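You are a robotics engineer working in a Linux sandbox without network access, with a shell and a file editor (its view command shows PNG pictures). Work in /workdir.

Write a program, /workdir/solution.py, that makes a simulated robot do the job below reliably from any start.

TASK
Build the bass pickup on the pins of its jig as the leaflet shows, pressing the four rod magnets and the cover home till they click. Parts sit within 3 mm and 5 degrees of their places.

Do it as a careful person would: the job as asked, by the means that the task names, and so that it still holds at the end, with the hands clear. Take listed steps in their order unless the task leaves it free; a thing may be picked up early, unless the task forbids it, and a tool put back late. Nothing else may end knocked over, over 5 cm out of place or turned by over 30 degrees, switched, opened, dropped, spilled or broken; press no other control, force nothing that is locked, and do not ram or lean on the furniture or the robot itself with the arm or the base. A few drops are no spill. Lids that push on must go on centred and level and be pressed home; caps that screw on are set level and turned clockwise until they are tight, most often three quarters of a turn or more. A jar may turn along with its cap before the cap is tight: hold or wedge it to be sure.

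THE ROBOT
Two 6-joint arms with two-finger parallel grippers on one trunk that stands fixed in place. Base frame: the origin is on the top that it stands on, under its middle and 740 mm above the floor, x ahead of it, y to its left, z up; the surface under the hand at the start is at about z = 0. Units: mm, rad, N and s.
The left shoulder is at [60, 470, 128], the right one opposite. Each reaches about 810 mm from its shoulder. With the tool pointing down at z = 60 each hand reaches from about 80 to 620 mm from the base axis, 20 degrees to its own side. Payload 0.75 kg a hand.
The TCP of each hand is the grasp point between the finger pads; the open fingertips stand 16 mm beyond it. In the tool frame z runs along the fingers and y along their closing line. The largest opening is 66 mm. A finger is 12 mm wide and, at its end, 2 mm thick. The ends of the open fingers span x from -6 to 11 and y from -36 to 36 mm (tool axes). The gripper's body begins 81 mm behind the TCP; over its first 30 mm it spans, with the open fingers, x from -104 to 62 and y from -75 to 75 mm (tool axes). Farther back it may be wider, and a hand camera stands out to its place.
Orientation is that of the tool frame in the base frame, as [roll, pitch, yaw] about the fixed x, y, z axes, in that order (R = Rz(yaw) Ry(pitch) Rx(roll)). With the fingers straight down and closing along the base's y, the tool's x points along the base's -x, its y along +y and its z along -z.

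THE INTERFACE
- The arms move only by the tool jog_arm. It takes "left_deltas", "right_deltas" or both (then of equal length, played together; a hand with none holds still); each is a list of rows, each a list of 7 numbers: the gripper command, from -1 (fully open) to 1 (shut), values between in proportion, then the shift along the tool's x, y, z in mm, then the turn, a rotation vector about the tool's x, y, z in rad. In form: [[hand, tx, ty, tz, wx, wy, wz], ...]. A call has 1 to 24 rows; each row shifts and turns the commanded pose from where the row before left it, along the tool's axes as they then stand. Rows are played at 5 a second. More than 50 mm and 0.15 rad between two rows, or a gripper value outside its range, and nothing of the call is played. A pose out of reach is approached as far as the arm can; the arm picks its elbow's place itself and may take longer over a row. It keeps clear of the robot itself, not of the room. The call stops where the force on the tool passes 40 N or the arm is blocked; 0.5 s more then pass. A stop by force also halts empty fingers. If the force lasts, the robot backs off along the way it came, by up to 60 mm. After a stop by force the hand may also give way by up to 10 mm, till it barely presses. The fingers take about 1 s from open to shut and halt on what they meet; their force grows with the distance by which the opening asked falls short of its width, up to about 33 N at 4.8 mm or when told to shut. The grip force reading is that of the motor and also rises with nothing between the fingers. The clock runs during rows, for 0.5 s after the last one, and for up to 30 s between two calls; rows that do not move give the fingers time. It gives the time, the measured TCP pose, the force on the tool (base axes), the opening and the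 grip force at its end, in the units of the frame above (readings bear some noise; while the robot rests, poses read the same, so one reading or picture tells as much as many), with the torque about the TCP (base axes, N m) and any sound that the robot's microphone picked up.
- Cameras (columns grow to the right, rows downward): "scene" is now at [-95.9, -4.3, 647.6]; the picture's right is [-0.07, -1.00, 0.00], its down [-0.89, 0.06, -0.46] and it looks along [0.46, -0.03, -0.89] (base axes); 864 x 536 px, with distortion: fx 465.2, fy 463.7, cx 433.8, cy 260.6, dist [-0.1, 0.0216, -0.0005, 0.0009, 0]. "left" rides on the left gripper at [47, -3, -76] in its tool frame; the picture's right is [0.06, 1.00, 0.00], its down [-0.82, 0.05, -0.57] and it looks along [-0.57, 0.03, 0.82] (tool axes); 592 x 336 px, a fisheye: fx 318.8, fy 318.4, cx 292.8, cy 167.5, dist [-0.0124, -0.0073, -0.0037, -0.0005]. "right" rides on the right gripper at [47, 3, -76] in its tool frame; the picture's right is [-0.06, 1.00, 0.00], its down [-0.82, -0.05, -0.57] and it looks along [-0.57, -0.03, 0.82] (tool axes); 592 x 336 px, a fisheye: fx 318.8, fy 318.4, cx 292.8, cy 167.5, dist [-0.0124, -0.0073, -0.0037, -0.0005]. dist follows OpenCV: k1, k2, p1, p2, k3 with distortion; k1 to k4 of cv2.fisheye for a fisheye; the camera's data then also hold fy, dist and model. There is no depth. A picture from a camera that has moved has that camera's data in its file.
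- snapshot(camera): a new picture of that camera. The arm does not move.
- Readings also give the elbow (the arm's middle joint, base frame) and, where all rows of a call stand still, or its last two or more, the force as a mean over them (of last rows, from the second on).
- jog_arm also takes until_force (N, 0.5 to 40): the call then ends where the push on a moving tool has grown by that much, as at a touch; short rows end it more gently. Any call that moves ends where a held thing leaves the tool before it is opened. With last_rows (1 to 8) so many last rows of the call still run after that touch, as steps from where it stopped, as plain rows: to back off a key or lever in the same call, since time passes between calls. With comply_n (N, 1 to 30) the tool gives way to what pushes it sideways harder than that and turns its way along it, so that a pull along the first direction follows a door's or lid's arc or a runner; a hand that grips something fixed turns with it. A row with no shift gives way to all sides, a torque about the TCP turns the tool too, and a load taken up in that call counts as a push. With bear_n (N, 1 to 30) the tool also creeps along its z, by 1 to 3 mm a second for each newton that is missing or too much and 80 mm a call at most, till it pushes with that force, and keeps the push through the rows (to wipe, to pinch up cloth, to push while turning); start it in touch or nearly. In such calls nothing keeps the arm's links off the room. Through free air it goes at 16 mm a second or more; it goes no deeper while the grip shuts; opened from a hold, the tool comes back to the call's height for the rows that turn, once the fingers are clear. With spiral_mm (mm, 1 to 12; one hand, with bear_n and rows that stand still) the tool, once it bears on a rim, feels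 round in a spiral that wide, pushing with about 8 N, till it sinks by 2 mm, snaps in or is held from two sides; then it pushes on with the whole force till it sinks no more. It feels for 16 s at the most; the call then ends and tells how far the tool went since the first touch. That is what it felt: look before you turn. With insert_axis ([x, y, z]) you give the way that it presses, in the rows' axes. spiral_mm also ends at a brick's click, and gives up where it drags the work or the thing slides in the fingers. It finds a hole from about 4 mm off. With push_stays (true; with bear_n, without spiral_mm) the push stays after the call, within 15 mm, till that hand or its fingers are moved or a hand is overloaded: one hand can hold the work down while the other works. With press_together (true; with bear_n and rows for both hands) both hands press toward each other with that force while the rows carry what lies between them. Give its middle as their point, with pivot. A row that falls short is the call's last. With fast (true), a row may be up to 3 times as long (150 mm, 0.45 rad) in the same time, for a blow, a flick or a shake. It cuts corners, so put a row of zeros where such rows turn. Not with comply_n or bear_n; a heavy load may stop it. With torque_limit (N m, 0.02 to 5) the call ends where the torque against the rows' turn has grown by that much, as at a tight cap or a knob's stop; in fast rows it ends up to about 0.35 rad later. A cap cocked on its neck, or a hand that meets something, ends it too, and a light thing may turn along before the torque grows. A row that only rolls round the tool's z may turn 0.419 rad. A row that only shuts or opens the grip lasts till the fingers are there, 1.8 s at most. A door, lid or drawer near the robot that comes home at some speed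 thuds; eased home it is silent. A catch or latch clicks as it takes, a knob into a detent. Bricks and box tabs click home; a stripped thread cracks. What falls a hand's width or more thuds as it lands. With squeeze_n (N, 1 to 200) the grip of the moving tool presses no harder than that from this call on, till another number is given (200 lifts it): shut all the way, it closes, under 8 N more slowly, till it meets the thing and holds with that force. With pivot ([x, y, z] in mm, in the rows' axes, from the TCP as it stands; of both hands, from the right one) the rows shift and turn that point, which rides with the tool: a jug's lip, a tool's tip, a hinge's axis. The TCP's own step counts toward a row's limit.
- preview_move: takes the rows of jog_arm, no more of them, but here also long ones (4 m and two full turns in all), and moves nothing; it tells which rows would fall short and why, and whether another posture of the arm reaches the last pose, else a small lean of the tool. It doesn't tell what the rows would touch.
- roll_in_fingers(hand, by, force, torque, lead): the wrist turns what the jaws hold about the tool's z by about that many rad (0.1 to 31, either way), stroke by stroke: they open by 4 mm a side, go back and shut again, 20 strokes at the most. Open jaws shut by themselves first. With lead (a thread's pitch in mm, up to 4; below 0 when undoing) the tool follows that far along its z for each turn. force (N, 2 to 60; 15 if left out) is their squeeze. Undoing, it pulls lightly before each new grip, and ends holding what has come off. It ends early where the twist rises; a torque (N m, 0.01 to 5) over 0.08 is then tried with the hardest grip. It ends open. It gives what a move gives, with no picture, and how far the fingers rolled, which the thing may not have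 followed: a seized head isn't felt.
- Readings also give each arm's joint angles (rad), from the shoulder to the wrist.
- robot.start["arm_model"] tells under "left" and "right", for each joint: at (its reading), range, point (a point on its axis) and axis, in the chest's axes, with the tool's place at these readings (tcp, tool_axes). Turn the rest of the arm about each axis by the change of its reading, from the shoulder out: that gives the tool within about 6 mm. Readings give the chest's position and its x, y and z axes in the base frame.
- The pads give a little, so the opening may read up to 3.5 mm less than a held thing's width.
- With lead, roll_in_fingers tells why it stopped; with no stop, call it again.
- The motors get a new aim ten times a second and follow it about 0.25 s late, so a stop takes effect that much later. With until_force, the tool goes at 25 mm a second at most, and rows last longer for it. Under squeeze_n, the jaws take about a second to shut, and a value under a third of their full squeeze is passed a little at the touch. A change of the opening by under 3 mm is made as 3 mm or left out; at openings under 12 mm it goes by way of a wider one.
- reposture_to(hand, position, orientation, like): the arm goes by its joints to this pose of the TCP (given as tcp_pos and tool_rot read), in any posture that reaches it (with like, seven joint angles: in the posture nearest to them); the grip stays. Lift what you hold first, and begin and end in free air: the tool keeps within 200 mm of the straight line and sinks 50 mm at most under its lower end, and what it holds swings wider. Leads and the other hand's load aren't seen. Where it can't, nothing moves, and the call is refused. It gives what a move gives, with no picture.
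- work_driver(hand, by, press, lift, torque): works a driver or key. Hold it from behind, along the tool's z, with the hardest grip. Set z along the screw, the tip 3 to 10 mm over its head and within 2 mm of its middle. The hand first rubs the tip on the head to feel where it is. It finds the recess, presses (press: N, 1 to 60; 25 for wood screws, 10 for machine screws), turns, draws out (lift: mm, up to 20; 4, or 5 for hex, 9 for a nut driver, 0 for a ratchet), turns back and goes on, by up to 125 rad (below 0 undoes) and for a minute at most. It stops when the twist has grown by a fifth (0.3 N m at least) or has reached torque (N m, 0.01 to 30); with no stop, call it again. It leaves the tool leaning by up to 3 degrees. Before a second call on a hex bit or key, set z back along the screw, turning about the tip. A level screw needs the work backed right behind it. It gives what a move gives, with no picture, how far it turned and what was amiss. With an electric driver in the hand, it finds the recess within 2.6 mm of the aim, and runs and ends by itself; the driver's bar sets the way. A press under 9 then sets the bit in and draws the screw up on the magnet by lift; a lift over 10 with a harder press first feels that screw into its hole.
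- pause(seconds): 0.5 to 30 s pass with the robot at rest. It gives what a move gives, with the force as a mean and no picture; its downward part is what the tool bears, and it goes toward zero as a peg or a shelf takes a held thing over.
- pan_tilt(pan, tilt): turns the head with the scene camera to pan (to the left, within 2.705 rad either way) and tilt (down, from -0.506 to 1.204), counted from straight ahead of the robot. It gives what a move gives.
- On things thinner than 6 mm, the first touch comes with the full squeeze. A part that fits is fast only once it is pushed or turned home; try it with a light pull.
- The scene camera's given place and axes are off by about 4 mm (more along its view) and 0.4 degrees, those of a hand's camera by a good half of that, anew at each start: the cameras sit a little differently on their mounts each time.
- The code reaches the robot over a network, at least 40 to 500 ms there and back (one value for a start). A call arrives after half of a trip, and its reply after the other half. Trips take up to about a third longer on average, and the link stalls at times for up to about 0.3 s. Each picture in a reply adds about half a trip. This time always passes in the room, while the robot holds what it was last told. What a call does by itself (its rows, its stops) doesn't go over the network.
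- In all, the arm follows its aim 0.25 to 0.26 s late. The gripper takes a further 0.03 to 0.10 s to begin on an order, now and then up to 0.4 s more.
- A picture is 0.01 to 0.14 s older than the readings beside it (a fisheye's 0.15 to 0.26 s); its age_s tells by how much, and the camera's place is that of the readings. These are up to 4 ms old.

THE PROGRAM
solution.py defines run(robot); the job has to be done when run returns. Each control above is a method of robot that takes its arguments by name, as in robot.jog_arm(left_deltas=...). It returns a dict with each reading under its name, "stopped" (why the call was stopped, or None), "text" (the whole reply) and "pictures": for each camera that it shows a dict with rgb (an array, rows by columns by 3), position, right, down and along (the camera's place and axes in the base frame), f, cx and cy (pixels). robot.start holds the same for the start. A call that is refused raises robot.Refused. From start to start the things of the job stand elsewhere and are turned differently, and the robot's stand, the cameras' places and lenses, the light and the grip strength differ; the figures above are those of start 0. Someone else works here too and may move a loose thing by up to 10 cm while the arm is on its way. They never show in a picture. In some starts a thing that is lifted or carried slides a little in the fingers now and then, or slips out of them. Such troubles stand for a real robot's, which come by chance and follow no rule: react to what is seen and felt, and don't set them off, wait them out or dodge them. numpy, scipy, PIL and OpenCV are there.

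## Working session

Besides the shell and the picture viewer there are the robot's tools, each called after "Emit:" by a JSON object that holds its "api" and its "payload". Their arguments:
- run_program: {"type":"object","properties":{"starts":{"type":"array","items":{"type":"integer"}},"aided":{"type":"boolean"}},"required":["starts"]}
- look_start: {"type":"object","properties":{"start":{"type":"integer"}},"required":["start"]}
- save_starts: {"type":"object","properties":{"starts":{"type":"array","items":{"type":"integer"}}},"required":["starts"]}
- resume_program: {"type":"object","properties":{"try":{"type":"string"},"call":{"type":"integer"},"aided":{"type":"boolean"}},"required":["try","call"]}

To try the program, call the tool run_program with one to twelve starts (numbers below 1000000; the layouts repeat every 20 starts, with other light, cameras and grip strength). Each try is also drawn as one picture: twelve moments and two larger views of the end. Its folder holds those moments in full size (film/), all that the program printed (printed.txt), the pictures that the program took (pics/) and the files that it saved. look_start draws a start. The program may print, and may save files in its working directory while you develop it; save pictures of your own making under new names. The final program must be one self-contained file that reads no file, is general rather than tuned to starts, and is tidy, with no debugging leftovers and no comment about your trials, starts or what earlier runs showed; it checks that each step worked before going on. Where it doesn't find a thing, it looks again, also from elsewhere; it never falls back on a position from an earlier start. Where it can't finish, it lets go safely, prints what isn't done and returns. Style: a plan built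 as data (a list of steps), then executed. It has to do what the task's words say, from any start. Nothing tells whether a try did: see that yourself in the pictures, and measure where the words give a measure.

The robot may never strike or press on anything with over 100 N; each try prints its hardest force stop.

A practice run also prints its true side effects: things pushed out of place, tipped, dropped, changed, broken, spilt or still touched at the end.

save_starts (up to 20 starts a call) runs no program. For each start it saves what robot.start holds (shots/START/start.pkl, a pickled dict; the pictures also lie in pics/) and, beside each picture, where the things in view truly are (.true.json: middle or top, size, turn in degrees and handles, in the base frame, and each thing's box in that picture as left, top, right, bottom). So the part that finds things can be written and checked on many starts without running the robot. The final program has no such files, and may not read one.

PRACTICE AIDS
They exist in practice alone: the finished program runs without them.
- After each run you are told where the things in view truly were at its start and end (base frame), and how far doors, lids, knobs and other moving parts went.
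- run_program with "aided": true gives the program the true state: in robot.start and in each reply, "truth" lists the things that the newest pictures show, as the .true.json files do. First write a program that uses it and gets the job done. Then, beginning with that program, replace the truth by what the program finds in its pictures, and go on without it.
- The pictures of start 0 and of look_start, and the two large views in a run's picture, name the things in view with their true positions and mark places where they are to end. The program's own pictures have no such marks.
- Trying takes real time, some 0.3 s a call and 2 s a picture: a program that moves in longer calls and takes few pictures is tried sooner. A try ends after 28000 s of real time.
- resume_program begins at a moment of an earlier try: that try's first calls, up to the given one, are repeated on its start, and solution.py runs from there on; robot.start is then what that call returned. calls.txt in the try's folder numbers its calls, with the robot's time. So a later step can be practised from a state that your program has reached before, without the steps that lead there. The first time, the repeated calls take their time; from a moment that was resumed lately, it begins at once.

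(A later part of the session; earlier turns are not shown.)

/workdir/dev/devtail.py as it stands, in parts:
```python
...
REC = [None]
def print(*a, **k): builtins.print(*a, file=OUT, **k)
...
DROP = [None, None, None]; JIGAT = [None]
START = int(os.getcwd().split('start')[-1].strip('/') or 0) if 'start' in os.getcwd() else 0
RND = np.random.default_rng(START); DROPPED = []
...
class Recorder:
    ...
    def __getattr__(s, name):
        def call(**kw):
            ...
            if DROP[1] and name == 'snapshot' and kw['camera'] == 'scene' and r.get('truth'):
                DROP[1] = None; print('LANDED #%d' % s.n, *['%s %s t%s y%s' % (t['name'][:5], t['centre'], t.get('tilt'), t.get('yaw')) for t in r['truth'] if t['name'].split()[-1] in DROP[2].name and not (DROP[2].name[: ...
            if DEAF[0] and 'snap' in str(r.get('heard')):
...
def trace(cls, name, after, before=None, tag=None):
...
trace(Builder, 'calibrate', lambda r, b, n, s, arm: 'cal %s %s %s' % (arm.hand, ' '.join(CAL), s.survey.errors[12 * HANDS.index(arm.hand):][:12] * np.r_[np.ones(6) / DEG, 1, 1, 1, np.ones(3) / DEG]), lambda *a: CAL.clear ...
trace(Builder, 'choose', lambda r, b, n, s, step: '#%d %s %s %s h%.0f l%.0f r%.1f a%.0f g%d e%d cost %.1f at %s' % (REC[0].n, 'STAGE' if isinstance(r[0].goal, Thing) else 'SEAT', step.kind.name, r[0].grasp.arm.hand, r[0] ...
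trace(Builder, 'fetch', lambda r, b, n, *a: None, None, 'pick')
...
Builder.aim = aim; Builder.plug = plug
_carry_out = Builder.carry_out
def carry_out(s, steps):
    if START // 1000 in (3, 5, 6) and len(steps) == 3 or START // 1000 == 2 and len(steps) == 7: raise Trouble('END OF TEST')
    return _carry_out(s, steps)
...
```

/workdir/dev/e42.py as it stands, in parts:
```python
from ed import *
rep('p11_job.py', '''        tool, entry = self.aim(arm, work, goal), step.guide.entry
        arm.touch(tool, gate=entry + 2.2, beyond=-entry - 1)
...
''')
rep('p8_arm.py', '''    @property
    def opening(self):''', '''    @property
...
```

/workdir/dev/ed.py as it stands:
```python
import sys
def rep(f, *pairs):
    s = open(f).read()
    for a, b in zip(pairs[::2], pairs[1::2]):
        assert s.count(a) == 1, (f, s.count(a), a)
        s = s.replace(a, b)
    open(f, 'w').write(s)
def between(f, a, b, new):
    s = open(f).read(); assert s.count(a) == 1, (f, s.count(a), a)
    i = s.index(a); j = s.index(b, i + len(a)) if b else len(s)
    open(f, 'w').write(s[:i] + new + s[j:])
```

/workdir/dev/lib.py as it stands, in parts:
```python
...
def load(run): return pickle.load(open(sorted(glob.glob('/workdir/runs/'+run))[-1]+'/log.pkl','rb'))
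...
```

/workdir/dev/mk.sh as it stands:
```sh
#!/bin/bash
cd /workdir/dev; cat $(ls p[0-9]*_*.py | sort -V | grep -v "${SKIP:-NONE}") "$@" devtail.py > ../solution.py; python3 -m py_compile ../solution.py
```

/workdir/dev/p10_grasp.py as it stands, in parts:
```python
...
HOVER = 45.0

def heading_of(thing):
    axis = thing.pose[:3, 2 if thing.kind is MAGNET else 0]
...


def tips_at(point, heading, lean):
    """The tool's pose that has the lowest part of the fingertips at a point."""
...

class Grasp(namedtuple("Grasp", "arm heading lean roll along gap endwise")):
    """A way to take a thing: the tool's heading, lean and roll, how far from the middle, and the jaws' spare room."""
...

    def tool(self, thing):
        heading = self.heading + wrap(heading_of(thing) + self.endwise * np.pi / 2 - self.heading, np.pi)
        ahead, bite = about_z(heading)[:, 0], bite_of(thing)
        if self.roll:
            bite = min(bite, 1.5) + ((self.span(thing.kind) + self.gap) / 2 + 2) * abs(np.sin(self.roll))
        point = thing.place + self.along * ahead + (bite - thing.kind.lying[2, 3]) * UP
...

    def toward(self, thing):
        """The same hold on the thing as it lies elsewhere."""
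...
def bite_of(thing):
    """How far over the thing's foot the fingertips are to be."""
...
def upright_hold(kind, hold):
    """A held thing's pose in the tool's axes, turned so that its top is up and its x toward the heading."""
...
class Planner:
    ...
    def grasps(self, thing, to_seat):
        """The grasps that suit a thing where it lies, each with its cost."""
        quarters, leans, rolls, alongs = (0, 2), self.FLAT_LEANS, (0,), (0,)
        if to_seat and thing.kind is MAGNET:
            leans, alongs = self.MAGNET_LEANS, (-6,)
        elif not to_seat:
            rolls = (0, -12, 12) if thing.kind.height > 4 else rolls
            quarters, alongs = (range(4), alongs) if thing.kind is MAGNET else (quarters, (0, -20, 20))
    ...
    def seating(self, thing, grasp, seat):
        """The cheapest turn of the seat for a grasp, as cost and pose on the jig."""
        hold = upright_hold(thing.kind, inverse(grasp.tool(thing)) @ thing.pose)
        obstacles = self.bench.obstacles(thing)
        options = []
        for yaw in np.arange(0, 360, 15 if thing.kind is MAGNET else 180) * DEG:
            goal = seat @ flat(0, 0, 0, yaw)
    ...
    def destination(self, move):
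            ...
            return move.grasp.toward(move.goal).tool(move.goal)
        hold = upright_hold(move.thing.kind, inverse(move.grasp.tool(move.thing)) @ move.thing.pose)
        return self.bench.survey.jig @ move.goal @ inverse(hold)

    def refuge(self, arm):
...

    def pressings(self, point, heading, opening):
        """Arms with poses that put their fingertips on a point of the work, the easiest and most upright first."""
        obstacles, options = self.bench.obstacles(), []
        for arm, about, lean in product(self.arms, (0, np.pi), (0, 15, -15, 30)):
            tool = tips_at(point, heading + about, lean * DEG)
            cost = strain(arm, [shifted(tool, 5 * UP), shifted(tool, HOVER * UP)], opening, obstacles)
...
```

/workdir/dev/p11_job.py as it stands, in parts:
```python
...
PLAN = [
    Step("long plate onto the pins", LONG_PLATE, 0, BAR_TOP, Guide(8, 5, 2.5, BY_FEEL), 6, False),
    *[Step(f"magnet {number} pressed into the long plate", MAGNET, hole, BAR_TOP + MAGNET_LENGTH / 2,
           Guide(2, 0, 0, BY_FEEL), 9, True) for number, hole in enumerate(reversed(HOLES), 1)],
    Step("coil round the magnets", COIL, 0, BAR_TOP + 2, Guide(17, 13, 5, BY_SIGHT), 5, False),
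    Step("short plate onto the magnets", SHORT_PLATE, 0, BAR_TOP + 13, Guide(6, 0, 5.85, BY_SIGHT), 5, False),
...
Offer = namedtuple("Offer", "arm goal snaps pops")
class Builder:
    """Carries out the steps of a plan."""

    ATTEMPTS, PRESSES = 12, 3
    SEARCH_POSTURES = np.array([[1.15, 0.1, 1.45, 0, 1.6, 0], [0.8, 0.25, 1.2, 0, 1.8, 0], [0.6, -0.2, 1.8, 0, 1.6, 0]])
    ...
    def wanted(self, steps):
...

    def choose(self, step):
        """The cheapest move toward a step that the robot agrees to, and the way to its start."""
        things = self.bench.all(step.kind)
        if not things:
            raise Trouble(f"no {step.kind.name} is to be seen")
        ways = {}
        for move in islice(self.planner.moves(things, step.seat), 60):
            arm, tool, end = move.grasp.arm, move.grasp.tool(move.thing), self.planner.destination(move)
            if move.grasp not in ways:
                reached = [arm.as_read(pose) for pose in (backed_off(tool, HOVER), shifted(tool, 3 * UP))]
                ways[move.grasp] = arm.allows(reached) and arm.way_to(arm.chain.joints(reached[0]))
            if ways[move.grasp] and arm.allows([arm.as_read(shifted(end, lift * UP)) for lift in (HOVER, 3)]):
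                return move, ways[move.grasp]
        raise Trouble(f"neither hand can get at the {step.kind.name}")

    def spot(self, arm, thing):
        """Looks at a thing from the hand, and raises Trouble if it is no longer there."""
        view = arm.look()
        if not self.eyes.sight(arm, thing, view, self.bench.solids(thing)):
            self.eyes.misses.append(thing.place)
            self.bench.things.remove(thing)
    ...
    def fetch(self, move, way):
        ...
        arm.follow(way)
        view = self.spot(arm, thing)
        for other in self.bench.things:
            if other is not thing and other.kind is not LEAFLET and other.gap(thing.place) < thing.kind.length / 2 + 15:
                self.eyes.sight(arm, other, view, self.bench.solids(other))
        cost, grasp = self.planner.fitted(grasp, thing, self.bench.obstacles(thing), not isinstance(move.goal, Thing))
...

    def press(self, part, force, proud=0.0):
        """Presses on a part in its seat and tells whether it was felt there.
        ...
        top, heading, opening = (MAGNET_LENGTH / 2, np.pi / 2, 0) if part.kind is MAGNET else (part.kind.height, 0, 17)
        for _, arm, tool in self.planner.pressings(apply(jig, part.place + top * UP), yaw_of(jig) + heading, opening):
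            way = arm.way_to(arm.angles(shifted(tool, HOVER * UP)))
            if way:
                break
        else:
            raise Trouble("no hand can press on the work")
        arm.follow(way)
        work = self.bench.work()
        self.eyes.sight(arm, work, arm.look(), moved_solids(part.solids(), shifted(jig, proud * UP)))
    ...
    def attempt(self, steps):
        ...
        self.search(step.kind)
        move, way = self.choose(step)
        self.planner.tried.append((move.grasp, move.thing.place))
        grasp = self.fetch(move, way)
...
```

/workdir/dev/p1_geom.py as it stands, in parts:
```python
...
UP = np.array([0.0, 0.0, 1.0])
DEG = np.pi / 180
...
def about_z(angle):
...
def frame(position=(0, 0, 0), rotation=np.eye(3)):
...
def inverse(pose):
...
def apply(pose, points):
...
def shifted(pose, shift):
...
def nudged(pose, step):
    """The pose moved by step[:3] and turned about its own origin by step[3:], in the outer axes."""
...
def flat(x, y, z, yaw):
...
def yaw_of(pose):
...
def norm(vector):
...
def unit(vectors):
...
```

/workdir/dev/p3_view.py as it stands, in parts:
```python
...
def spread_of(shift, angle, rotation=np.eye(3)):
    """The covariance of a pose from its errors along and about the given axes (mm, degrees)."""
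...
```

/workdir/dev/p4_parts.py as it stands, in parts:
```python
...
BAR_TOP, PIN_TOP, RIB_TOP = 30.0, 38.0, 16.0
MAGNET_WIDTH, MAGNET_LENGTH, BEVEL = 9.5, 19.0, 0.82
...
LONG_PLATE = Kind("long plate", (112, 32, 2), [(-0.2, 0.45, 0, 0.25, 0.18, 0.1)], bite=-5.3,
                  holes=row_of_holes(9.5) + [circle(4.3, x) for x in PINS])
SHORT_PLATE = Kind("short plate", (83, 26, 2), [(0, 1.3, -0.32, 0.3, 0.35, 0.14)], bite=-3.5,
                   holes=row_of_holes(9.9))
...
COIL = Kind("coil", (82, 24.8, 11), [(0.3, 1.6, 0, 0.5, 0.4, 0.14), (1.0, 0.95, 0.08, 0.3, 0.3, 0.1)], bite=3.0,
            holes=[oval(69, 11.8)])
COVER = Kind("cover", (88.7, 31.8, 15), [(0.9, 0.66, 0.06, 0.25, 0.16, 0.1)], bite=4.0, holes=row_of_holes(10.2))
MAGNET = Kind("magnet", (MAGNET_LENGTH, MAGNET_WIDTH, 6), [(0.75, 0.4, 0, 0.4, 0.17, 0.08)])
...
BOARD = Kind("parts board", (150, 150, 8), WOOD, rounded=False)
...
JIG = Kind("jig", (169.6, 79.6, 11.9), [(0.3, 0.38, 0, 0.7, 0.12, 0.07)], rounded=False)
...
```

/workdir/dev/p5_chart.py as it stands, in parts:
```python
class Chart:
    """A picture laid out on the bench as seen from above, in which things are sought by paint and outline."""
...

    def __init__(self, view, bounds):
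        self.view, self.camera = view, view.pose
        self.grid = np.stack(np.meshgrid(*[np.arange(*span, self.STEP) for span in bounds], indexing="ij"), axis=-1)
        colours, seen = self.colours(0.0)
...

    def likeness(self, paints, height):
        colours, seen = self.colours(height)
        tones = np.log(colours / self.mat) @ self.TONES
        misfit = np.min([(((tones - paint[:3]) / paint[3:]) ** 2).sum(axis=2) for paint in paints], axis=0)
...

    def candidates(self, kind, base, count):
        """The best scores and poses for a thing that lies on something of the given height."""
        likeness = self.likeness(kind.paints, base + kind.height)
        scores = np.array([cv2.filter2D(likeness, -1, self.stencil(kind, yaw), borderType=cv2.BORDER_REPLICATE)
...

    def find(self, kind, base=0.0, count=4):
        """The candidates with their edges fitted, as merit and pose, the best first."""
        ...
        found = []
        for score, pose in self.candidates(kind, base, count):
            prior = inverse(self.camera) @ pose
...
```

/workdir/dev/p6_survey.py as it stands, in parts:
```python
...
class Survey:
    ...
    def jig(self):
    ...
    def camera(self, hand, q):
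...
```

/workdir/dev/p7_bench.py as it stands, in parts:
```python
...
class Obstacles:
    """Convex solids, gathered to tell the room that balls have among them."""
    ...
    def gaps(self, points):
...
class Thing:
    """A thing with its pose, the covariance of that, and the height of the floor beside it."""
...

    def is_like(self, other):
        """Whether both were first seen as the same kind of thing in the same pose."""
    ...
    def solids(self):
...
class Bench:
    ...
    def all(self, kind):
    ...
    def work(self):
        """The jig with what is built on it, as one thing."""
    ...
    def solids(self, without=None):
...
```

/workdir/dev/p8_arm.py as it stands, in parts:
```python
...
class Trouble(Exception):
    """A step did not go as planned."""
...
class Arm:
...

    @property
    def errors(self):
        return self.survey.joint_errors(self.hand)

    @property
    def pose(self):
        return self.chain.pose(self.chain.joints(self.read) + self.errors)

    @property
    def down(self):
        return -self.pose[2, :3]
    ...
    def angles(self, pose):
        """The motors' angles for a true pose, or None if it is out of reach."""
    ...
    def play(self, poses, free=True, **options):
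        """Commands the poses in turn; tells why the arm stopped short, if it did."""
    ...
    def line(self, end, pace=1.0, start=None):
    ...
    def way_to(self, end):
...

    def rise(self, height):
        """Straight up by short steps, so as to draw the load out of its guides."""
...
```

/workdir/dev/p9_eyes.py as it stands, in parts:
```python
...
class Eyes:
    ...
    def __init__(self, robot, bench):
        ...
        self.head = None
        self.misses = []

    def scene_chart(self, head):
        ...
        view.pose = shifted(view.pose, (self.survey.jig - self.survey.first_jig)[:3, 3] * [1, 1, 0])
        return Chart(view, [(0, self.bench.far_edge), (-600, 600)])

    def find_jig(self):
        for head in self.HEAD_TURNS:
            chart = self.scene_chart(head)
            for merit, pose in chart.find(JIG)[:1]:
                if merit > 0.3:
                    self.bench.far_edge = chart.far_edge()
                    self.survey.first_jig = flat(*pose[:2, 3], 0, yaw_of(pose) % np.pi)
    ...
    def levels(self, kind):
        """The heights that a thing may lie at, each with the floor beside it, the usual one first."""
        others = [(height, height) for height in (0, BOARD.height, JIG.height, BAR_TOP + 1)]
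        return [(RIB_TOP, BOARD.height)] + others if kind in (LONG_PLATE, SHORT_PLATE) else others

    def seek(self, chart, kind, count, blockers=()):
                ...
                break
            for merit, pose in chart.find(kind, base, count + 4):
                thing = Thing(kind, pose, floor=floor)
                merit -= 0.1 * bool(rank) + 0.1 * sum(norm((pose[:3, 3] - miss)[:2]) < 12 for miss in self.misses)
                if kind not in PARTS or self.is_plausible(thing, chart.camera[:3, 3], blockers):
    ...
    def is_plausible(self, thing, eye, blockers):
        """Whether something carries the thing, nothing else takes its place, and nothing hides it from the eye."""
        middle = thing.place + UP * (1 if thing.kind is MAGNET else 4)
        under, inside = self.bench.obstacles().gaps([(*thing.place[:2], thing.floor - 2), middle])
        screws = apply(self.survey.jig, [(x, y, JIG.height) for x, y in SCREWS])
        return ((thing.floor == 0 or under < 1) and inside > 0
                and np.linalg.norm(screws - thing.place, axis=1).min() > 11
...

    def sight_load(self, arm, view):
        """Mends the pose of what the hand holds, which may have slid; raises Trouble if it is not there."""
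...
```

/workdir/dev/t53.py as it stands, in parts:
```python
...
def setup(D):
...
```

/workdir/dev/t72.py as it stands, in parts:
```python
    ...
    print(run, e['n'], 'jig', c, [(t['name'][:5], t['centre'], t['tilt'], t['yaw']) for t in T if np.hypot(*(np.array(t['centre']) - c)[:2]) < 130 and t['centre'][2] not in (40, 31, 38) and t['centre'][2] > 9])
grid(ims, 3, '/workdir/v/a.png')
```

```bash
cd /workdir/dev; cat > e43.py <<'E'
from ed import *
rep('p7_bench.py', '''    def is_like(self, other):''', '''    @property
    def stands(self):
        return self.kind is MAGNET and abs(self.pose[2, 2]) > 0.7

    def is_like(self, other):''')
rep('p9_eyes.py', '''        others = [(height, height) for height in (0, BOARD.height, JIG.height, BAR_TOP + 1)]
''', '''        tops = 0, BOARD.height, JIG.height, COVER.height, BAR_TOP + 1, BAR_TOP + MAGNET_LENGTH
        others = [(top, top) for top in tops]
''',
'''                thing = Thing(kind, pose, floor=floor)
''', '''                thing = Thing(kind, pose, spread_of([7, 7, 3], [7, 7, 10]) if rank else None, floor)
''',
'''        middle = thing.place + UP * (1 if thing.kind is MAGNET else 4)
        under, inside = self.bench.obstacles().gaps([(*thing.place[:2], thing.floor - 2), middle])
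''', '''        middle = thing.place + UP * (1 if thing.kind is MAGNET else 4)
        feet = np.r_[thing.place[:2], thing.floor - 2] + np.outer([-0.12, 0, 0.12], thing.kind.length * thing.axis)
        inside, *under = self.bench.obstacles().gaps([middle, *feet])
''', '''(thing.floor == 0 or under < 1)''', '''(thing.floor == 0 or min(under) < 1)''',
'''    def sight_load(self, arm, view):''', '''    def sight_posture(self, arm, magnet, view, match):
        """Tells whether a magnet stands though it was taken to lie, or the other way round, and records that."""
        upright = frame((*magnet.first_pose[:2, 3], magnet.floor + MAGNET_LENGTH / 2))
        rival = Thing(MAGNET, magnet.first_pose if magnet.stands else upright)
        if self.sight(arm, rival, view, self.bench.solids(magnet)) < max(match + 0.05, 0.5):
            return False
        magnet.pose = rival.pose
        return True

    def sight_load(self, arm, view):''')
rep('p7_bench.py', '''    @property
    def stands(self):''', '''    @property
    def axis(self):
        return self.pose[:3, 2 if self.kind is MAGNET else 0]

    @property
    def heading(self):
        return np.arctan2(self.axis[1], self.axis[0])

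    @property
    def stands(self):''', "self.kind is MAGNET and abs(self.pose[2, 2]) > 0.7", "abs(self.axis[2]) > 0.7")
between('p10_grasp.py', 'def heading_of(', 'def tips_at', '')
s = open('p10_grasp.py').read().replace('heading_of(thing)', 'thing.heading'); open('p10_grasp.py', 'w').write(s)
rep('p10_grasp.py', '''    def tool(self, thing):
''', '''    def tool(self, thing):
        if thing.stands:
            lying = Thing(MAGNET, MAGNET.lying)
            return flat(*thing.place, self.heading) @ inverse(self.toward(lying).hold(lying))
''', '''    def toward(self, thing):''', '''    def hold(self, thing):
        return upright_hold(thing.kind, inverse(self.tool(thing)) @ thing.pose)

    def toward(self, thing):''',
'''        hold = upright_hold(thing.kind, inverse(grasp.tool(thing)) @ thing.pose)
        obstacles = self.bench.obstacles(thing)
        options = []
''', '''        hold, obstacles, options = grasp.hold(thing), self.bench.obstacles(thing), []
''', '''        hold = upright_hold(move.thing.kind, inverse(move.grasp.tool(move.thing)) @ move.thing.pose)
        return self.bench.survey.jig @ move.goal @ inverse(hold)
''', '''        return self.bench.survey.jig @ move.goal @ inverse(move.grasp.hold(move.thing))
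''',
'''        quarters, leans, rolls, alongs = (0, 2), self.FLAT_LEANS, (0,), (0,)
        if to_seat and thing.kind is MAGNET:
''', '''        quarters, leans, rolls, alongs = (0, 2), self.FLAT_LEANS, (0,), (0,)
        if thing.stands:
            quarters, leans, alongs = np.arange(0, 4, 0.3), self.MAGNET_LEANS, (-6,)
        elif to_seat and thing.kind is MAGNET:
''', '''            grasp = Grasp(arm, thing.heading + quarter * np.pi / 2, lean * DEG, roll * DEG, along, 14, quarter % 2)
''', '''            endwise = quarter % 2 == 1 and not thing.stands
            grasp = Grasp(arm, thing.heading + quarter * np.pi / 2, lean * DEG, roll * DEG, along, 14, endwise)
''',
'''    def pressings(self, point, heading, opening):
        """Arms with poses that put their fingertips on a point of the work, the easiest and most upright first."""
        obstacles, options = self.bench.obstacles(), []
        for arm, about, lean in product(self.arms, (0, np.pi), (0, 15, -15, 30)):
''', '''    def way_out(self, thing):
        """The shift over the bench that takes a thing farthest from all else."""
        shifts = [40 * about_z(angle * DEG)[:, 0] for angle in range(0, 360, 15)]
        obstacles, points = Obstacles(self.bench.solids(thing)), apply(thing.pose, thing.shape.edges[::5, :3])
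        return max(shifts, key=lambda shift: np.minimum(obstacles.gaps(points + shift + 4 * UP), 25).mean())

    def pressings(self, point, heading, opening, thing):
        """Arms with poses that put their fingertips on a point of a thing, the easiest and most upright first."""
        obstacles, options = self.bench.obstacles(thing), []
        for arm, about, lean in product(self.arms, (0, np.pi), (0, 15, -15, 30, -30)):
''')
rep('p8_arm.py', '''    def rise(self, height):''', '''    def drag(self, shift, force):
        """Bears down, and draws the tool sideways."""
        poses = self.line(shifted(self.command, shift), 0.08)
        self.play([self.command] * 6 + poses, False, bear_n=force, insert_axis=self.down.tolist())
        self.command = self.read

    def rise(self, height):''')
rep('p11_job.py', '''    def choose(self, step):
        """The cheapest move toward a step that the robot agrees to, and the way to its start."""
        things = self.bench.all(step.kind)
        if not things:
            raise Trouble(f"no {step.kind.name} is to be seen")
        ways = {}
''', '''    def choose(self, things, step):
        """The cheapest move of one of the things toward a step that the robot agrees to, and the way to its start."""
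        ways = {}
''', '''        raise Trouble(f"neither hand can get at the {step.kind.name}")
''', '''        return None, None
''', '''    def spot(self, arm, thing):
        """Looks at a thing from the hand, and raises Trouble if it is no longer there."""
        view = arm.look()
        if not self.eyes.sight(arm, thing, view, self.bench.solids(thing)):
''', '''    def spot(self, arm, thing, first=True):
        """Looks at a thing from the hand, and raises Trouble if it is not there as expected."""
        view = arm.look()
        match = self.eyes.sight(arm, thing, view, self.bench.solids(thing))
        if first and thing.kind is MAGNET and self.eyes.sight_posture(arm, thing, view, match):
            raise Trouble("the magnet stands on its end" if thing.stands else "the magnet lies on its side")
        if not match:
''', '''        self.spot(arm, thing)
        tool = grasp.tool(thing)
        if bite_of(thing) == 0:
''', '''        self.spot(arm, thing, False)
        tool = grasp.tool(thing)
        if bite_of(thing) == 0 and not thing.stands:
''',
'''        for _, arm, tool in self.planner.pressings(apply(jig, part.place + top * UP), yaw_of(jig) + heading, opening):
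            way = arm.way_to(arm.angles(shifted(tool, HOVER * UP)))
            if way:
                break
        else:
            raise Trouble("no hand can press on the work")
        arm.follow(way)
''', '''        arm, tool = self.reach_over(apply(jig, part.place + top * UP), yaw_of(jig) + heading, opening)
''', '''    def press(self, part, force, proud=0.0):''', '''    def reach_over(self, point, heading, opening, thing=None):
        """Brings a hand over a point; gives its arm and the pose that has its fingertips on the point."""
        for _, arm, tool in self.planner.pressings(point, heading, opening, thing):
            way = arm.way_to(arm.angles(shifted(tool, HOVER * UP)))
            if way:
                arm.follow(way)
                return arm, tool
        raise Trouble("neither hand can get at the part")

    def draw_out(self, thing):
        """Drags a thing that no hand can get round into the open, with the fingertips on its top."""
        shift, place = self.planner.way_out(thing), thing.place
        top = thing.kind.width / 2 if thing.kind is MAGNET else thing.kind.height
        point = place + top * UP + 0.3 * (thing.kind.width - MAGNET_WIDTH) * unit(shift)
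        arm, tool = self.reach_over(point, np.arctan2(shift[1], shift[0]), 0, thing)
        self.spot(arm, thing)
        tool = shifted(tool, thing.place - place)
        arm.grip(0, 7)
        arm.go(shifted(tool, 12 * UP))
        arm.touch(tool, gate=4, aim=1)
        arm.drag(shift, 4)
        arm.go(shifted(arm.pose, HOVER * UP), 0.5)

    def press(self, part, force, proud=0.0):''',
'''        move, way = self.choose(step)
''', '''        things = self.bench.all(step.kind)
        things = [thing for thing in things if thing.floor > BAR_TOP] or things
        if not things:
            raise Trouble(f"no {step.kind.name} is to be seen")
        move, way = self.choose(things, step)
        if not move:
            self.draw_out(things[0])
            return False
''', "ATTEMPTS, PRESSES = 12, 3", "ATTEMPTS, PRESSES = 20, 3")
rep('devtail.py', "lambda r, b, n, s, step: '#%d %s", "lambda r, b, n, s, things, step: 'NO MOVE for %s' % [t.place.round() for t in things] if not r[0] else '#%d %s",
"_carry_out = Builder.carry_out\n", '''_seat = Builder.seat
def seat(s, step, arm, goal):
    which = START // 1000; kinds = {7: (MAGNET,), 8: (LONG_PLATE, COIL, SHORT_PLATE, COVER)}.get(which, ())
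    if step.kind in kinds and DROPPED.count(step.name) < 1:
        DROPPED.append(step.name)
        s.offer = Offer(arm, goal, s.bench.snaps, s.bench.pops)
        tool = s.bench.work().pose @ goal @ inverse(upright_hold(step.kind, arm.load.pose))
        a, r = RND.uniform(0, 7), RND.uniform(3, 30); h = step.guide.entry + RND.uniform(15, 40)
        if RND.random() < 0.25: r, h = RND.uniform(4, 9), step.guide.entry + RND.uniform(3, 12)
        arm.travel(nudged(tool, np.r_[r * np.cos(a), r * np.sin(a), h, 0, 0, RND.normal() * 0.01 * r]))
        arm.load = None; arm.grip(arm.opening + 8, 4); arm.grip(66, 6); DROP[1] = REC[0].n; DROP[2] = step.kind; JIGAT[0] = s.survey.jig[:3, 3]
        raise Trouble('FORCED DROP r%.0f h%.0f' % (r, h))
    return _seat(s, step, arm, goal)
Builder.seat = seat
trace(Builder, 'draw_out', None, lambda s, t: print('DRAW #%d' % REC[0].n, t.place.round(), s.planner.way_out(t).round()), 'draw')
_carry_out = Builder.carry_out
''', "START // 1000 in (3, 5, 6)", "START // 1000 in (3, 5, 6, 7)",
"for t in r['truth'] if t['name'].split()[-1] in DROP[2].name and", "for t in r['truth'] if t['name'].split()[-1] in DROP[2].name and t['centre'][2] != 40 and norm((t['centre'] - JIGAT[0])[:2]) < 130 and")
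E
PYTHONPATH=. python3 e43.py; grep -n "heading_of" p*.py *.py | grep -v "^e\|^t\|^old" | head; ./mk.sh; cat > t74.py <<'E'
from t53 import *
CASES = [('034_start129', 647, 6), ('039_start3008', 385, 2), ('039_start2007', 313, 3), ('040_start5014', 403, 3), ('040_start5019', 157, 1), ('039_start4002', 354, 6), ('041_start6004', 215, 3), ('040_start5014', 481, 3)]
for run, n, k in CASES:
    D = load(run); b, S, at = setup(D); e = next(e for e in D['log'] if e['n'] == n); b.eyes.robot.pics = e['pics']
    steps = PLAN[k:]; b.bench.built = [Thing(s.kind, s.seat) for s in PLAN[:k]]
    if run == '039_start3008': b.bench.built[1] = Thing(MAGNET, PLAN[2].seat)
    t0 = time.time(); b.eyes.HEAD_TURNS = b.eyes.HEAD_TURNS[:1]; b.eyes.look_over(b.wanted(steps)); kind = steps[0].kind
    print(run, n, '%.1fs' % (time.time() - t0), [(t.place.round().tolist(), t.floor) for t in b.bench.all(kind)], '| true', [t['centre'] for t in e['r']['truth'] if kind.name[:5] in t['name'] and t['centre'][2] != 40])
E
python3 t74.py
```

```text
034_start129 647 5.1s [([375.0, -69.0, 49.0], 49.0)] | true [[373.0, -69.0, 50.0]]
039_start3008 385 4.1s [([64.0, -302.0, 5.0], 0), ([384.0, 154.0, 5.0], 0), ([338.0, -34.0, 36.0], 31.0)] | true [[380.0, 155.0, 5.0], [319.0, 17.0, 37.0], [61.0, -303.0, 5.0], [250.0, -240.0, 7.0]]
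039_start2007 313 4.2s [([178.0, 38.0, 5.0], 0)] | true [[276.0, 12.0, 37.0], [179.0, 41.0, 5.0], [200.0, -190.0, 7.0]]
040_start5014 403 4.3s [([202.0, -88.0, 5.0], 0), ([314.0, -8.0, 54.0], 49.0)] | true [[206.0, -88.0, 5.0], [328.0, -20.0, 42.0], [250.0, -240.0, 7.0]]
040_start5019 157 4.1s [([452.0, -228.0, 5.0], 0), ([396.0, -258.0, 5.0], 0), ([184.0, -328.0, 5.0], 0), ([332.0, -42.0, 36.0], 31.0)] | true [[329.0, -26.0, 42.0], [188.0, -326.0, 5.0], [454.0, -224.0, 5.0], [399.0, -255.0, 5.0], [250.0, -290.0, 7.0]]
039_start4002 354 4.9s [] | true [[397.0, 92.0, 13.0]]
041_start6004 215 3.4s [([160.0, -46.0, 5.0], 0), ([422.0, 92.0, 5.0], 0)] | true [[164.0, -46.0, 5.0], [416.0, 89.0, 20.0], [250.0, -190.0, 7.0]]
040_start5014 481 5.1s [([314.0, -8.0, 54.0], 49.0), ([326.0, -48.0, 36.0], 31.0)] | true [[328.0, -20.0, 42.0], [250.0, -240.0, 7.0]]
```

```bash
cd /workdir/dev; cat > t75.py <<'E'
from t53 import *
from plot import grid
CASES = [('039_start3008', 385, 2), ('039_start2007', 313, 3), ('040_start5014', 403, 3), ('040_start5019', 157, 1), ('041_start6004', 215, 3), ('040_start5014', 481, 3)]
for run, n, k in CASES:
    D = load(run); b, S, at = setup(D); e = next(e for e in D['log'] if e['n'] == n); b.eyes.robot.pics = e['pics']
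    steps = PLAN[k:]; b.bench.built = [Thing(s.kind, s.seat) for s in PLAN[:k]]
    if run == '039_start3008': b.bench.built[1] = Thing(MAGNET, PLAN[2].seat)
    b.eyes.HEAD_TURNS = b.eyes.HEAD_TURNS[:1]; w = b.wanted(steps); del w[MAGNET]; b.eyes.look_over(w); ch = b.eyes.scene_chart(b.eyes.head)
    print(run, n, 'jig', b.survey.jig[:2, 3].round(), 'true', [t['centre'] for t in e['r']['truth'] if 'rod' in t['name'] and t['centre'][2] not in (5, 40)])
    for base in (12, 15, 31):
        print('  ', base, *['%.2f%s%s' % (m, p[:2, 3].astype(int), '' if b.eyes.is_plausible(Thing(MAGNET, p, floor=base), ch.camera[:3, 3], ()) else 'x') for m, p in ch.find(MAGNET, base, 20) if norm((p - b.survey.jig)[:2, 3]) < 130])
E
python3 t75.py | sed 's/\[ */[/g; s/  */ /g'
```

```text
039_start3008 385 jig [322. -21.] true [[319.0, 17.0, 37.0]]
 12 0.59[352 -34] 0.56[352 10]x 0.54[348 -14]x 0.52[284 -20] 0.51[284 52]x 0.51[284 -94]x 0.50[284 -50] 0.49[346 -100]x
 15 0.59[350 -34]x 0.56[350 10]x 0.54[346 -12]x 0.52[282 -24]x 0.51[282 -94]x 0.51[282 52]x 0.50[282 -50]x
 31 0.62[338 -34] 0.62[338 -48] 0.56[338 10] 0.55[334 -12]x 0.52[278 56]x 0.51[278 -96]x 0.50[274 2]x 0.50[274 -20]x 0.49[334 -96]x 0.48[272 -50]x
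039_start2007 313 jig [269. 29.] true [[276.0, 12.0, 37.0]]
 12 0.62[174 38]x 0.52[294 38]x 0.51[294 58]x 0.50[230 102]x 0.50[232 -46]x 0.49[300 -14] 0.49[300 -46]x 0.48[232 20] 0.48[294 108]x
 15 0.63[172 38]x 0.52[292 38]x 0.52[230 -46]x 0.51[292 58]x 0.51[230 20]x 0.49[298 -14]x 0.49[298 -46]x 0.48[228 102]x 0.45[298 102]x
 31 0.59[166 36]x 0.52[282 38]x 0.52[222 -44]x 0.51[222 20]x 0.51[282 58]x 0.50[226 104]x 0.49[288 -14]x 0.49[288 -44]x 0.48[282 104]x
040_start5014 403 jig [314. -20.] true [[328.0, -20.0, 42.0]]
 12 0.64[344 -32]x 0.59[340 -10]x 0.54[340 10]x 0.50[344 -92]x 0.50[282 -98]x 0.49[338 60]x 0.48[276 -38] 0.48[276 -28] 0.47[274 54] 0.46[342 32]
 15 0.64[342 -32]x 0.58[338 -10]x 0.53[338 10]x 0.50[342 -92]x 0.49[280 -98]x 0.48[274 -38]x 0.48[274 -28]x 0.48[274 54] 0.48[336 60]x 0.47[340 32]x
 31 0.63[330 -32]x 0.58[326 -10]x 0.54[326 10]x 0.50[264 52]x 0.49[326 -94]x 0.49[324 58]x 0.48[264 -26]x 0.47[266 -90]x
040_start5019 157 jig [316. -73.] true [[329.0, -26.0, 42.0]]
 12 0.54[346 -44]x 0.53[346 -76]x 0.53[346 -96] 0.51[278 -56] 0.51[278 -66] 0.51[278 2] 0.48[342 -152]x 0.46[282 -152]x 0.44[342 6]x
 15 0.54[344 -42]x 0.53[344 -76]x 0.53[344 -96]x 0.51[276 2]x 0.51[276 -66]x 0.51[276 -56]x 0.48[344 -146]x 0.48[280 -150]x 0.45[340 6]x
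 31 0.53[332 -42] 0.52[332 -94]x 0.52[332 -74] 0.50[266 -80]x 0.50[266 -66]x 0.50[272 6]x 0.50[266 -54]x 0.47[266 -142]x 0.47[328 -146]x 0.46[328 6]x
041_start6004 215 jig [315. 30.] true [[416.0, 89.0, 20.0]]
 12 0.70[412 90] 0.56[340 42]x 0.56[340 62]x 0.54[346 0] 0.53[344 20]x 0.50[340 -48]x 0.50[282 -48]x 0.49[282 108]x 0.47[340 108]x
 15 0.71[410 90] 0.57[338 42]x 0.56[338 62]x 0.53[342 20]x 0.53[344 0]x 0.50[338 -48]x 0.50[280 -48]x 0.49[280 108]x 0.47[338 108]x
 31 0.65[396 88]x 0.57[332 0]x 0.55[332 20]x 0.55[326 60]x 0.53[328 40]x 0.50[266 -42]x 0.48[326 -46]x 0.47[266 100]x
040_start5014 481 jig [314. -20.] true [[328.0, -20.0, 42.0]]
 12 0.62[344 -32]x 0.58[340 -10]x 0.56[340 -50]x 0.53[338 10]x 0.50[344 -92]x 0.50[282 -98]x 0.49[338 60]x 0.47[274 54] 0.47[276 -38] 0.47[276 -26] 0.45[276 2]
 15 0.62[342 -30]x 0.57[338 -10]x 0.56[338 -50]x 0.53[336 10]x 0.50[342 -92]x 0.50[280 -98]x 0.48[274 54] 0.48[336 60]x 0.47[274 -38]x 0.47[274 -26]x 0.46[274 2]x
 31 0.60[330 -30]x 0.58[326 -10]x 0.56[326 -48] 0.55[326 10]x 0.50[264 52]x 0.49[330 -90]x 0.49[324 58]x 0.47[264 -24]x 0.47[266 -90]x 0.47[264 2]x 0.47[264 -10]x
```

```bash
cd /workdir/dev; cat > e44.py <<'E'
from ed import *
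rep('p5_chart.py', '''    def __init__(self, view, bounds):
        self.view, self.camera = view, view.pose
''', '''    def __init__(self, view, bounds, earlier=None):
        self.view, self.camera, self.earlier = view, view.pose, earlier
''', '''    def likeness(self, paints, height):
        colours, seen = self.colours(height)
''', '''    def likeness(self, paints, height, fresh):
        """How well each spot fits the paints; if a fresh thing is sought, only where the picture has changed."""
        colours, seen = self.colours(height)
        if fresh and self.earlier:
            change = np.log(colours / self.mat) - np.log(self.earlier.colours(height)[0] / self.earlier.mat)
            seen = seen * np.clip(np.linalg.norm(change, axis=2) / 0.2 - 0.7, 0, 1)
''', '''    def candidates(self, kind, base, count):''', '''    def candidates(self, kind, base, count, fresh):''',
"self.likeness(kind.paints, base + kind.height)", "self.likeness(kind.paints, base + kind.height, fresh)",
"def find(self, kind, base=0.0, count=4):", "def find(self, kind, base=0.0, count=4, fresh=False):",
"self.candidates(kind, base, count):", "self.candidates(kind, base, count, fresh):")
rep('p9_eyes.py', '''        return Chart(view, [(0, self.bench.far_edge), (-600, 600)])

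    def find_jig''', '''        return Chart(view, [(0, self.bench.far_edge), (-600, 600)], self.first_charts.get(head))

    def find_jig''', '''        self.misses = []
''', '''        self.first_charts = {}
        self.misses = []
''', '''            chart = self.scene_chart(head)
            for kind, count in wanted.items():
''', '''            chart = self.scene_chart(head)
            self.first_charts.setdefault(head, chart)
            for kind, count in wanted.items():
''', "chart.find(kind, base, count + 4):", "chart.find(kind, base, count + 6, rank > 0):")
E
PYTHONPATH=. python3 e44.py; cat > t75.py <<'E'
from t53 import *
from plot import grid
CASES = [('039_start3008', 385, 2), ('039_start2007', 313, 3), ('040_start5014', 403, 3), ('040_start5019', 157, 1), ('041_start6004', 215, 3), ('040_start5014', 481, 3), ('040_start5014', 1100, 3)]
ims = []
for run, n, k in CASES:
    D = load(run); b, S, at = setup(D); b.eyes.HEAD_TURNS = b.eyes.HEAD_TURNS[:1]
    b.eyes.robot.pics = [e for e, c, l in S if c == 'scene'][2]['pics']; b.eyes.look_over(b.wanted(PLAN))
    e = next(e for e, c, l in S if e['n'] >= n and c == 'scene'); b.eyes.robot.pics = e['pics']
    steps = PLAN[k:]; b.bench.built = [Thing(s.kind, s.seat) for s in PLAN[:k]]
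    if run == '039_start3008': b.bench.built[1] = Thing(MAGNET, PLAN[2].seat)
    w = b.wanted(steps); del w[MAGNET]; b.eyes.look_over(w); ch = b.eyes.scene_chart(b.eyes.head)
    print(run, n, 'jig', b.survey.jig[:2, 3].round(), 'true', [t['centre'] for t in e['r']['truth'] if 'rod' in t['name'] and t['centre'][2] not in (5, 40)])
    for base in (12, 31):
        print('  ', base, *['%.2f%s%s' % (m, p[:2, 3].astype(int), '' if b.eyes.is_plausible(Thing(MAGNET, p, floor=base), ch.camera[:3, 3], ()) else 'x') for m, p in ch.find(MAGNET, base, 10, True) if norm((p - b.survey.jig)[:2, 3]) < 130])
    i, j = (b.survey.jig[:2, 3] / 2 + [0, 300]).astype(int); cut = lambda a: cv2.resize(a[i + 30:i - 30:-1, j + 50:j - 50:-1], None, fx=3, fy=3, interpolation=cv2.INTER_NEAREST)
    ims += [cut(ch.colours(37)[0][..., ::-1].clip(0, 255).astype(np.uint8))] + [cut(np.dstack([np.uint8(255 * ch.likeness(MAGNET.paints, 37, f))] * 3)) for f in (False, True)]
    ims += [cut(np.dstack([np.uint8(255 * ch.likeness(np.array([[0, 0, 0, 99, 99, 99]]), 37, True))] * 3))]
grid(ims, 4, '/workdir/v/a.png')
E
python3 t75.py | sed 's/\[ */[/g; s/  */ /g'
```

```text
039_start3008 385 jig [322. -21.] true [[319.0, 17.0, 37.0]]
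 12 0.53[284 -24] 0.52[284 0] 0.49[286 14] 0.43[342 -10]x 0.37[336 16]x 0.27[340 -70]x 0.16[344 -50]x 0.15[344 -34]x
 31 0.51[274 0]x 0.51[274 -22]x 0.51[276 14]x 0.51[274 -34]x 0.36[330 -12]x 0.25[322 30]x 0.23[322 8] 0.21[320 -72]x
039_start2007 313 jig [269. 29.] true [[276.0, 12.0, 37.0]]
 12 0.46[234 12] 0.46[236 42] 0.45[236 54] 0.45[236 26] 0.42[290 36]x 0.40[290 62]x 0.34[272 -4]x 0.32[290 12]x 0.30[288 -20]x 0.28[286 80]x
 31 0.46[224 10]x 0.46[226 42]x 0.46[226 26]x 0.38[278 34]x 0.37[278 64]x 0.33[272 16] 0.32[260 -2] 0.29[272 -22]x 0.27[272 0]
040_start5014 403 jig [314. -20.] true [[328.0, -20.0, 42.0]]
 12 0.54[342 -16]x 0.51[278 -54] 0.51[276 -28] 0.50[276 10] 0.40[336 10]x
 31 0.54[266 -52]x 0.52[328 -16]x 0.51[264 8]x 0.50[264 -20]x 0.42[322 -2] 0.41[322 14]x
040_start5019 157 jig [316. -73.] true [[329.0, -26.0, 42.0]]
 12 0.53[278 -62] 0.53[278 -86] 0.52[348 -30] 0.46[284 -108] 0.43[284 -30] 0.39[334 -122]x 0.31[326 -20]x 0.26[322 -42]x 0.25[320 -82]x 0.23[322 -106]x
 31 0.51[268 -60]x 0.51[268 -84]x 0.49[332 -32] 0.46[272 -104]x 0.44[272 -30]x 0.39[320 -120] 0.33[312 -20] 0.27[326 -100] 0.26[308 -40] 0.26[308 -78]
041_start6004 215 jig [315. 30.] true [[416.0, 89.0, 20.0]]
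 12 0.72[412 90] 0.46[336 40]x 0.45[336 66]x 0.32[278 28] 0.31[278 18] 0.22[320 26]x 0.21[322 84]x
 31 0.68[396 88]x 0.37[322 38]x 0.36[322 64]x 0.32[266 26]x 0.24[312 82]x 0.22[306 22] 0.21[316 22] 0.21[312 -20]x
040_start5014 481 jig [314. -20.] true [[328.0, -20.0, 42.0]]
 12 0.52[280 -60] 0.51[342 -16]x 0.50[276 -28] 0.49[276 8] 0.49[278 20] 0.42[336 -44]x 0.42[334 14]x 0.35[318 -32]x
 31 0.54[266 -52]x 0.52[328 -16]x 0.51[264 6]x 0.49[264 -26]x 0.38[322 -54] 0.36[322 14]x 0.34[304 -30]
040_start5014 1100 jig [314. -20.] true [[324.0, -41.0, 37.0], [347.0, 3.0, 17.0]]
 12 0.53[338 6]x 0.51[276 -30] 0.51[276 6] 0.45[338 -6]x 0.34[326 -32]x 0.32[328 -46]x
 31 0.51[264 6]x 0.50[266 -48]x 0.50[264 -28]x 0.46[326 6]x 0.44[324 -40] 0.34[324 -8]x
```

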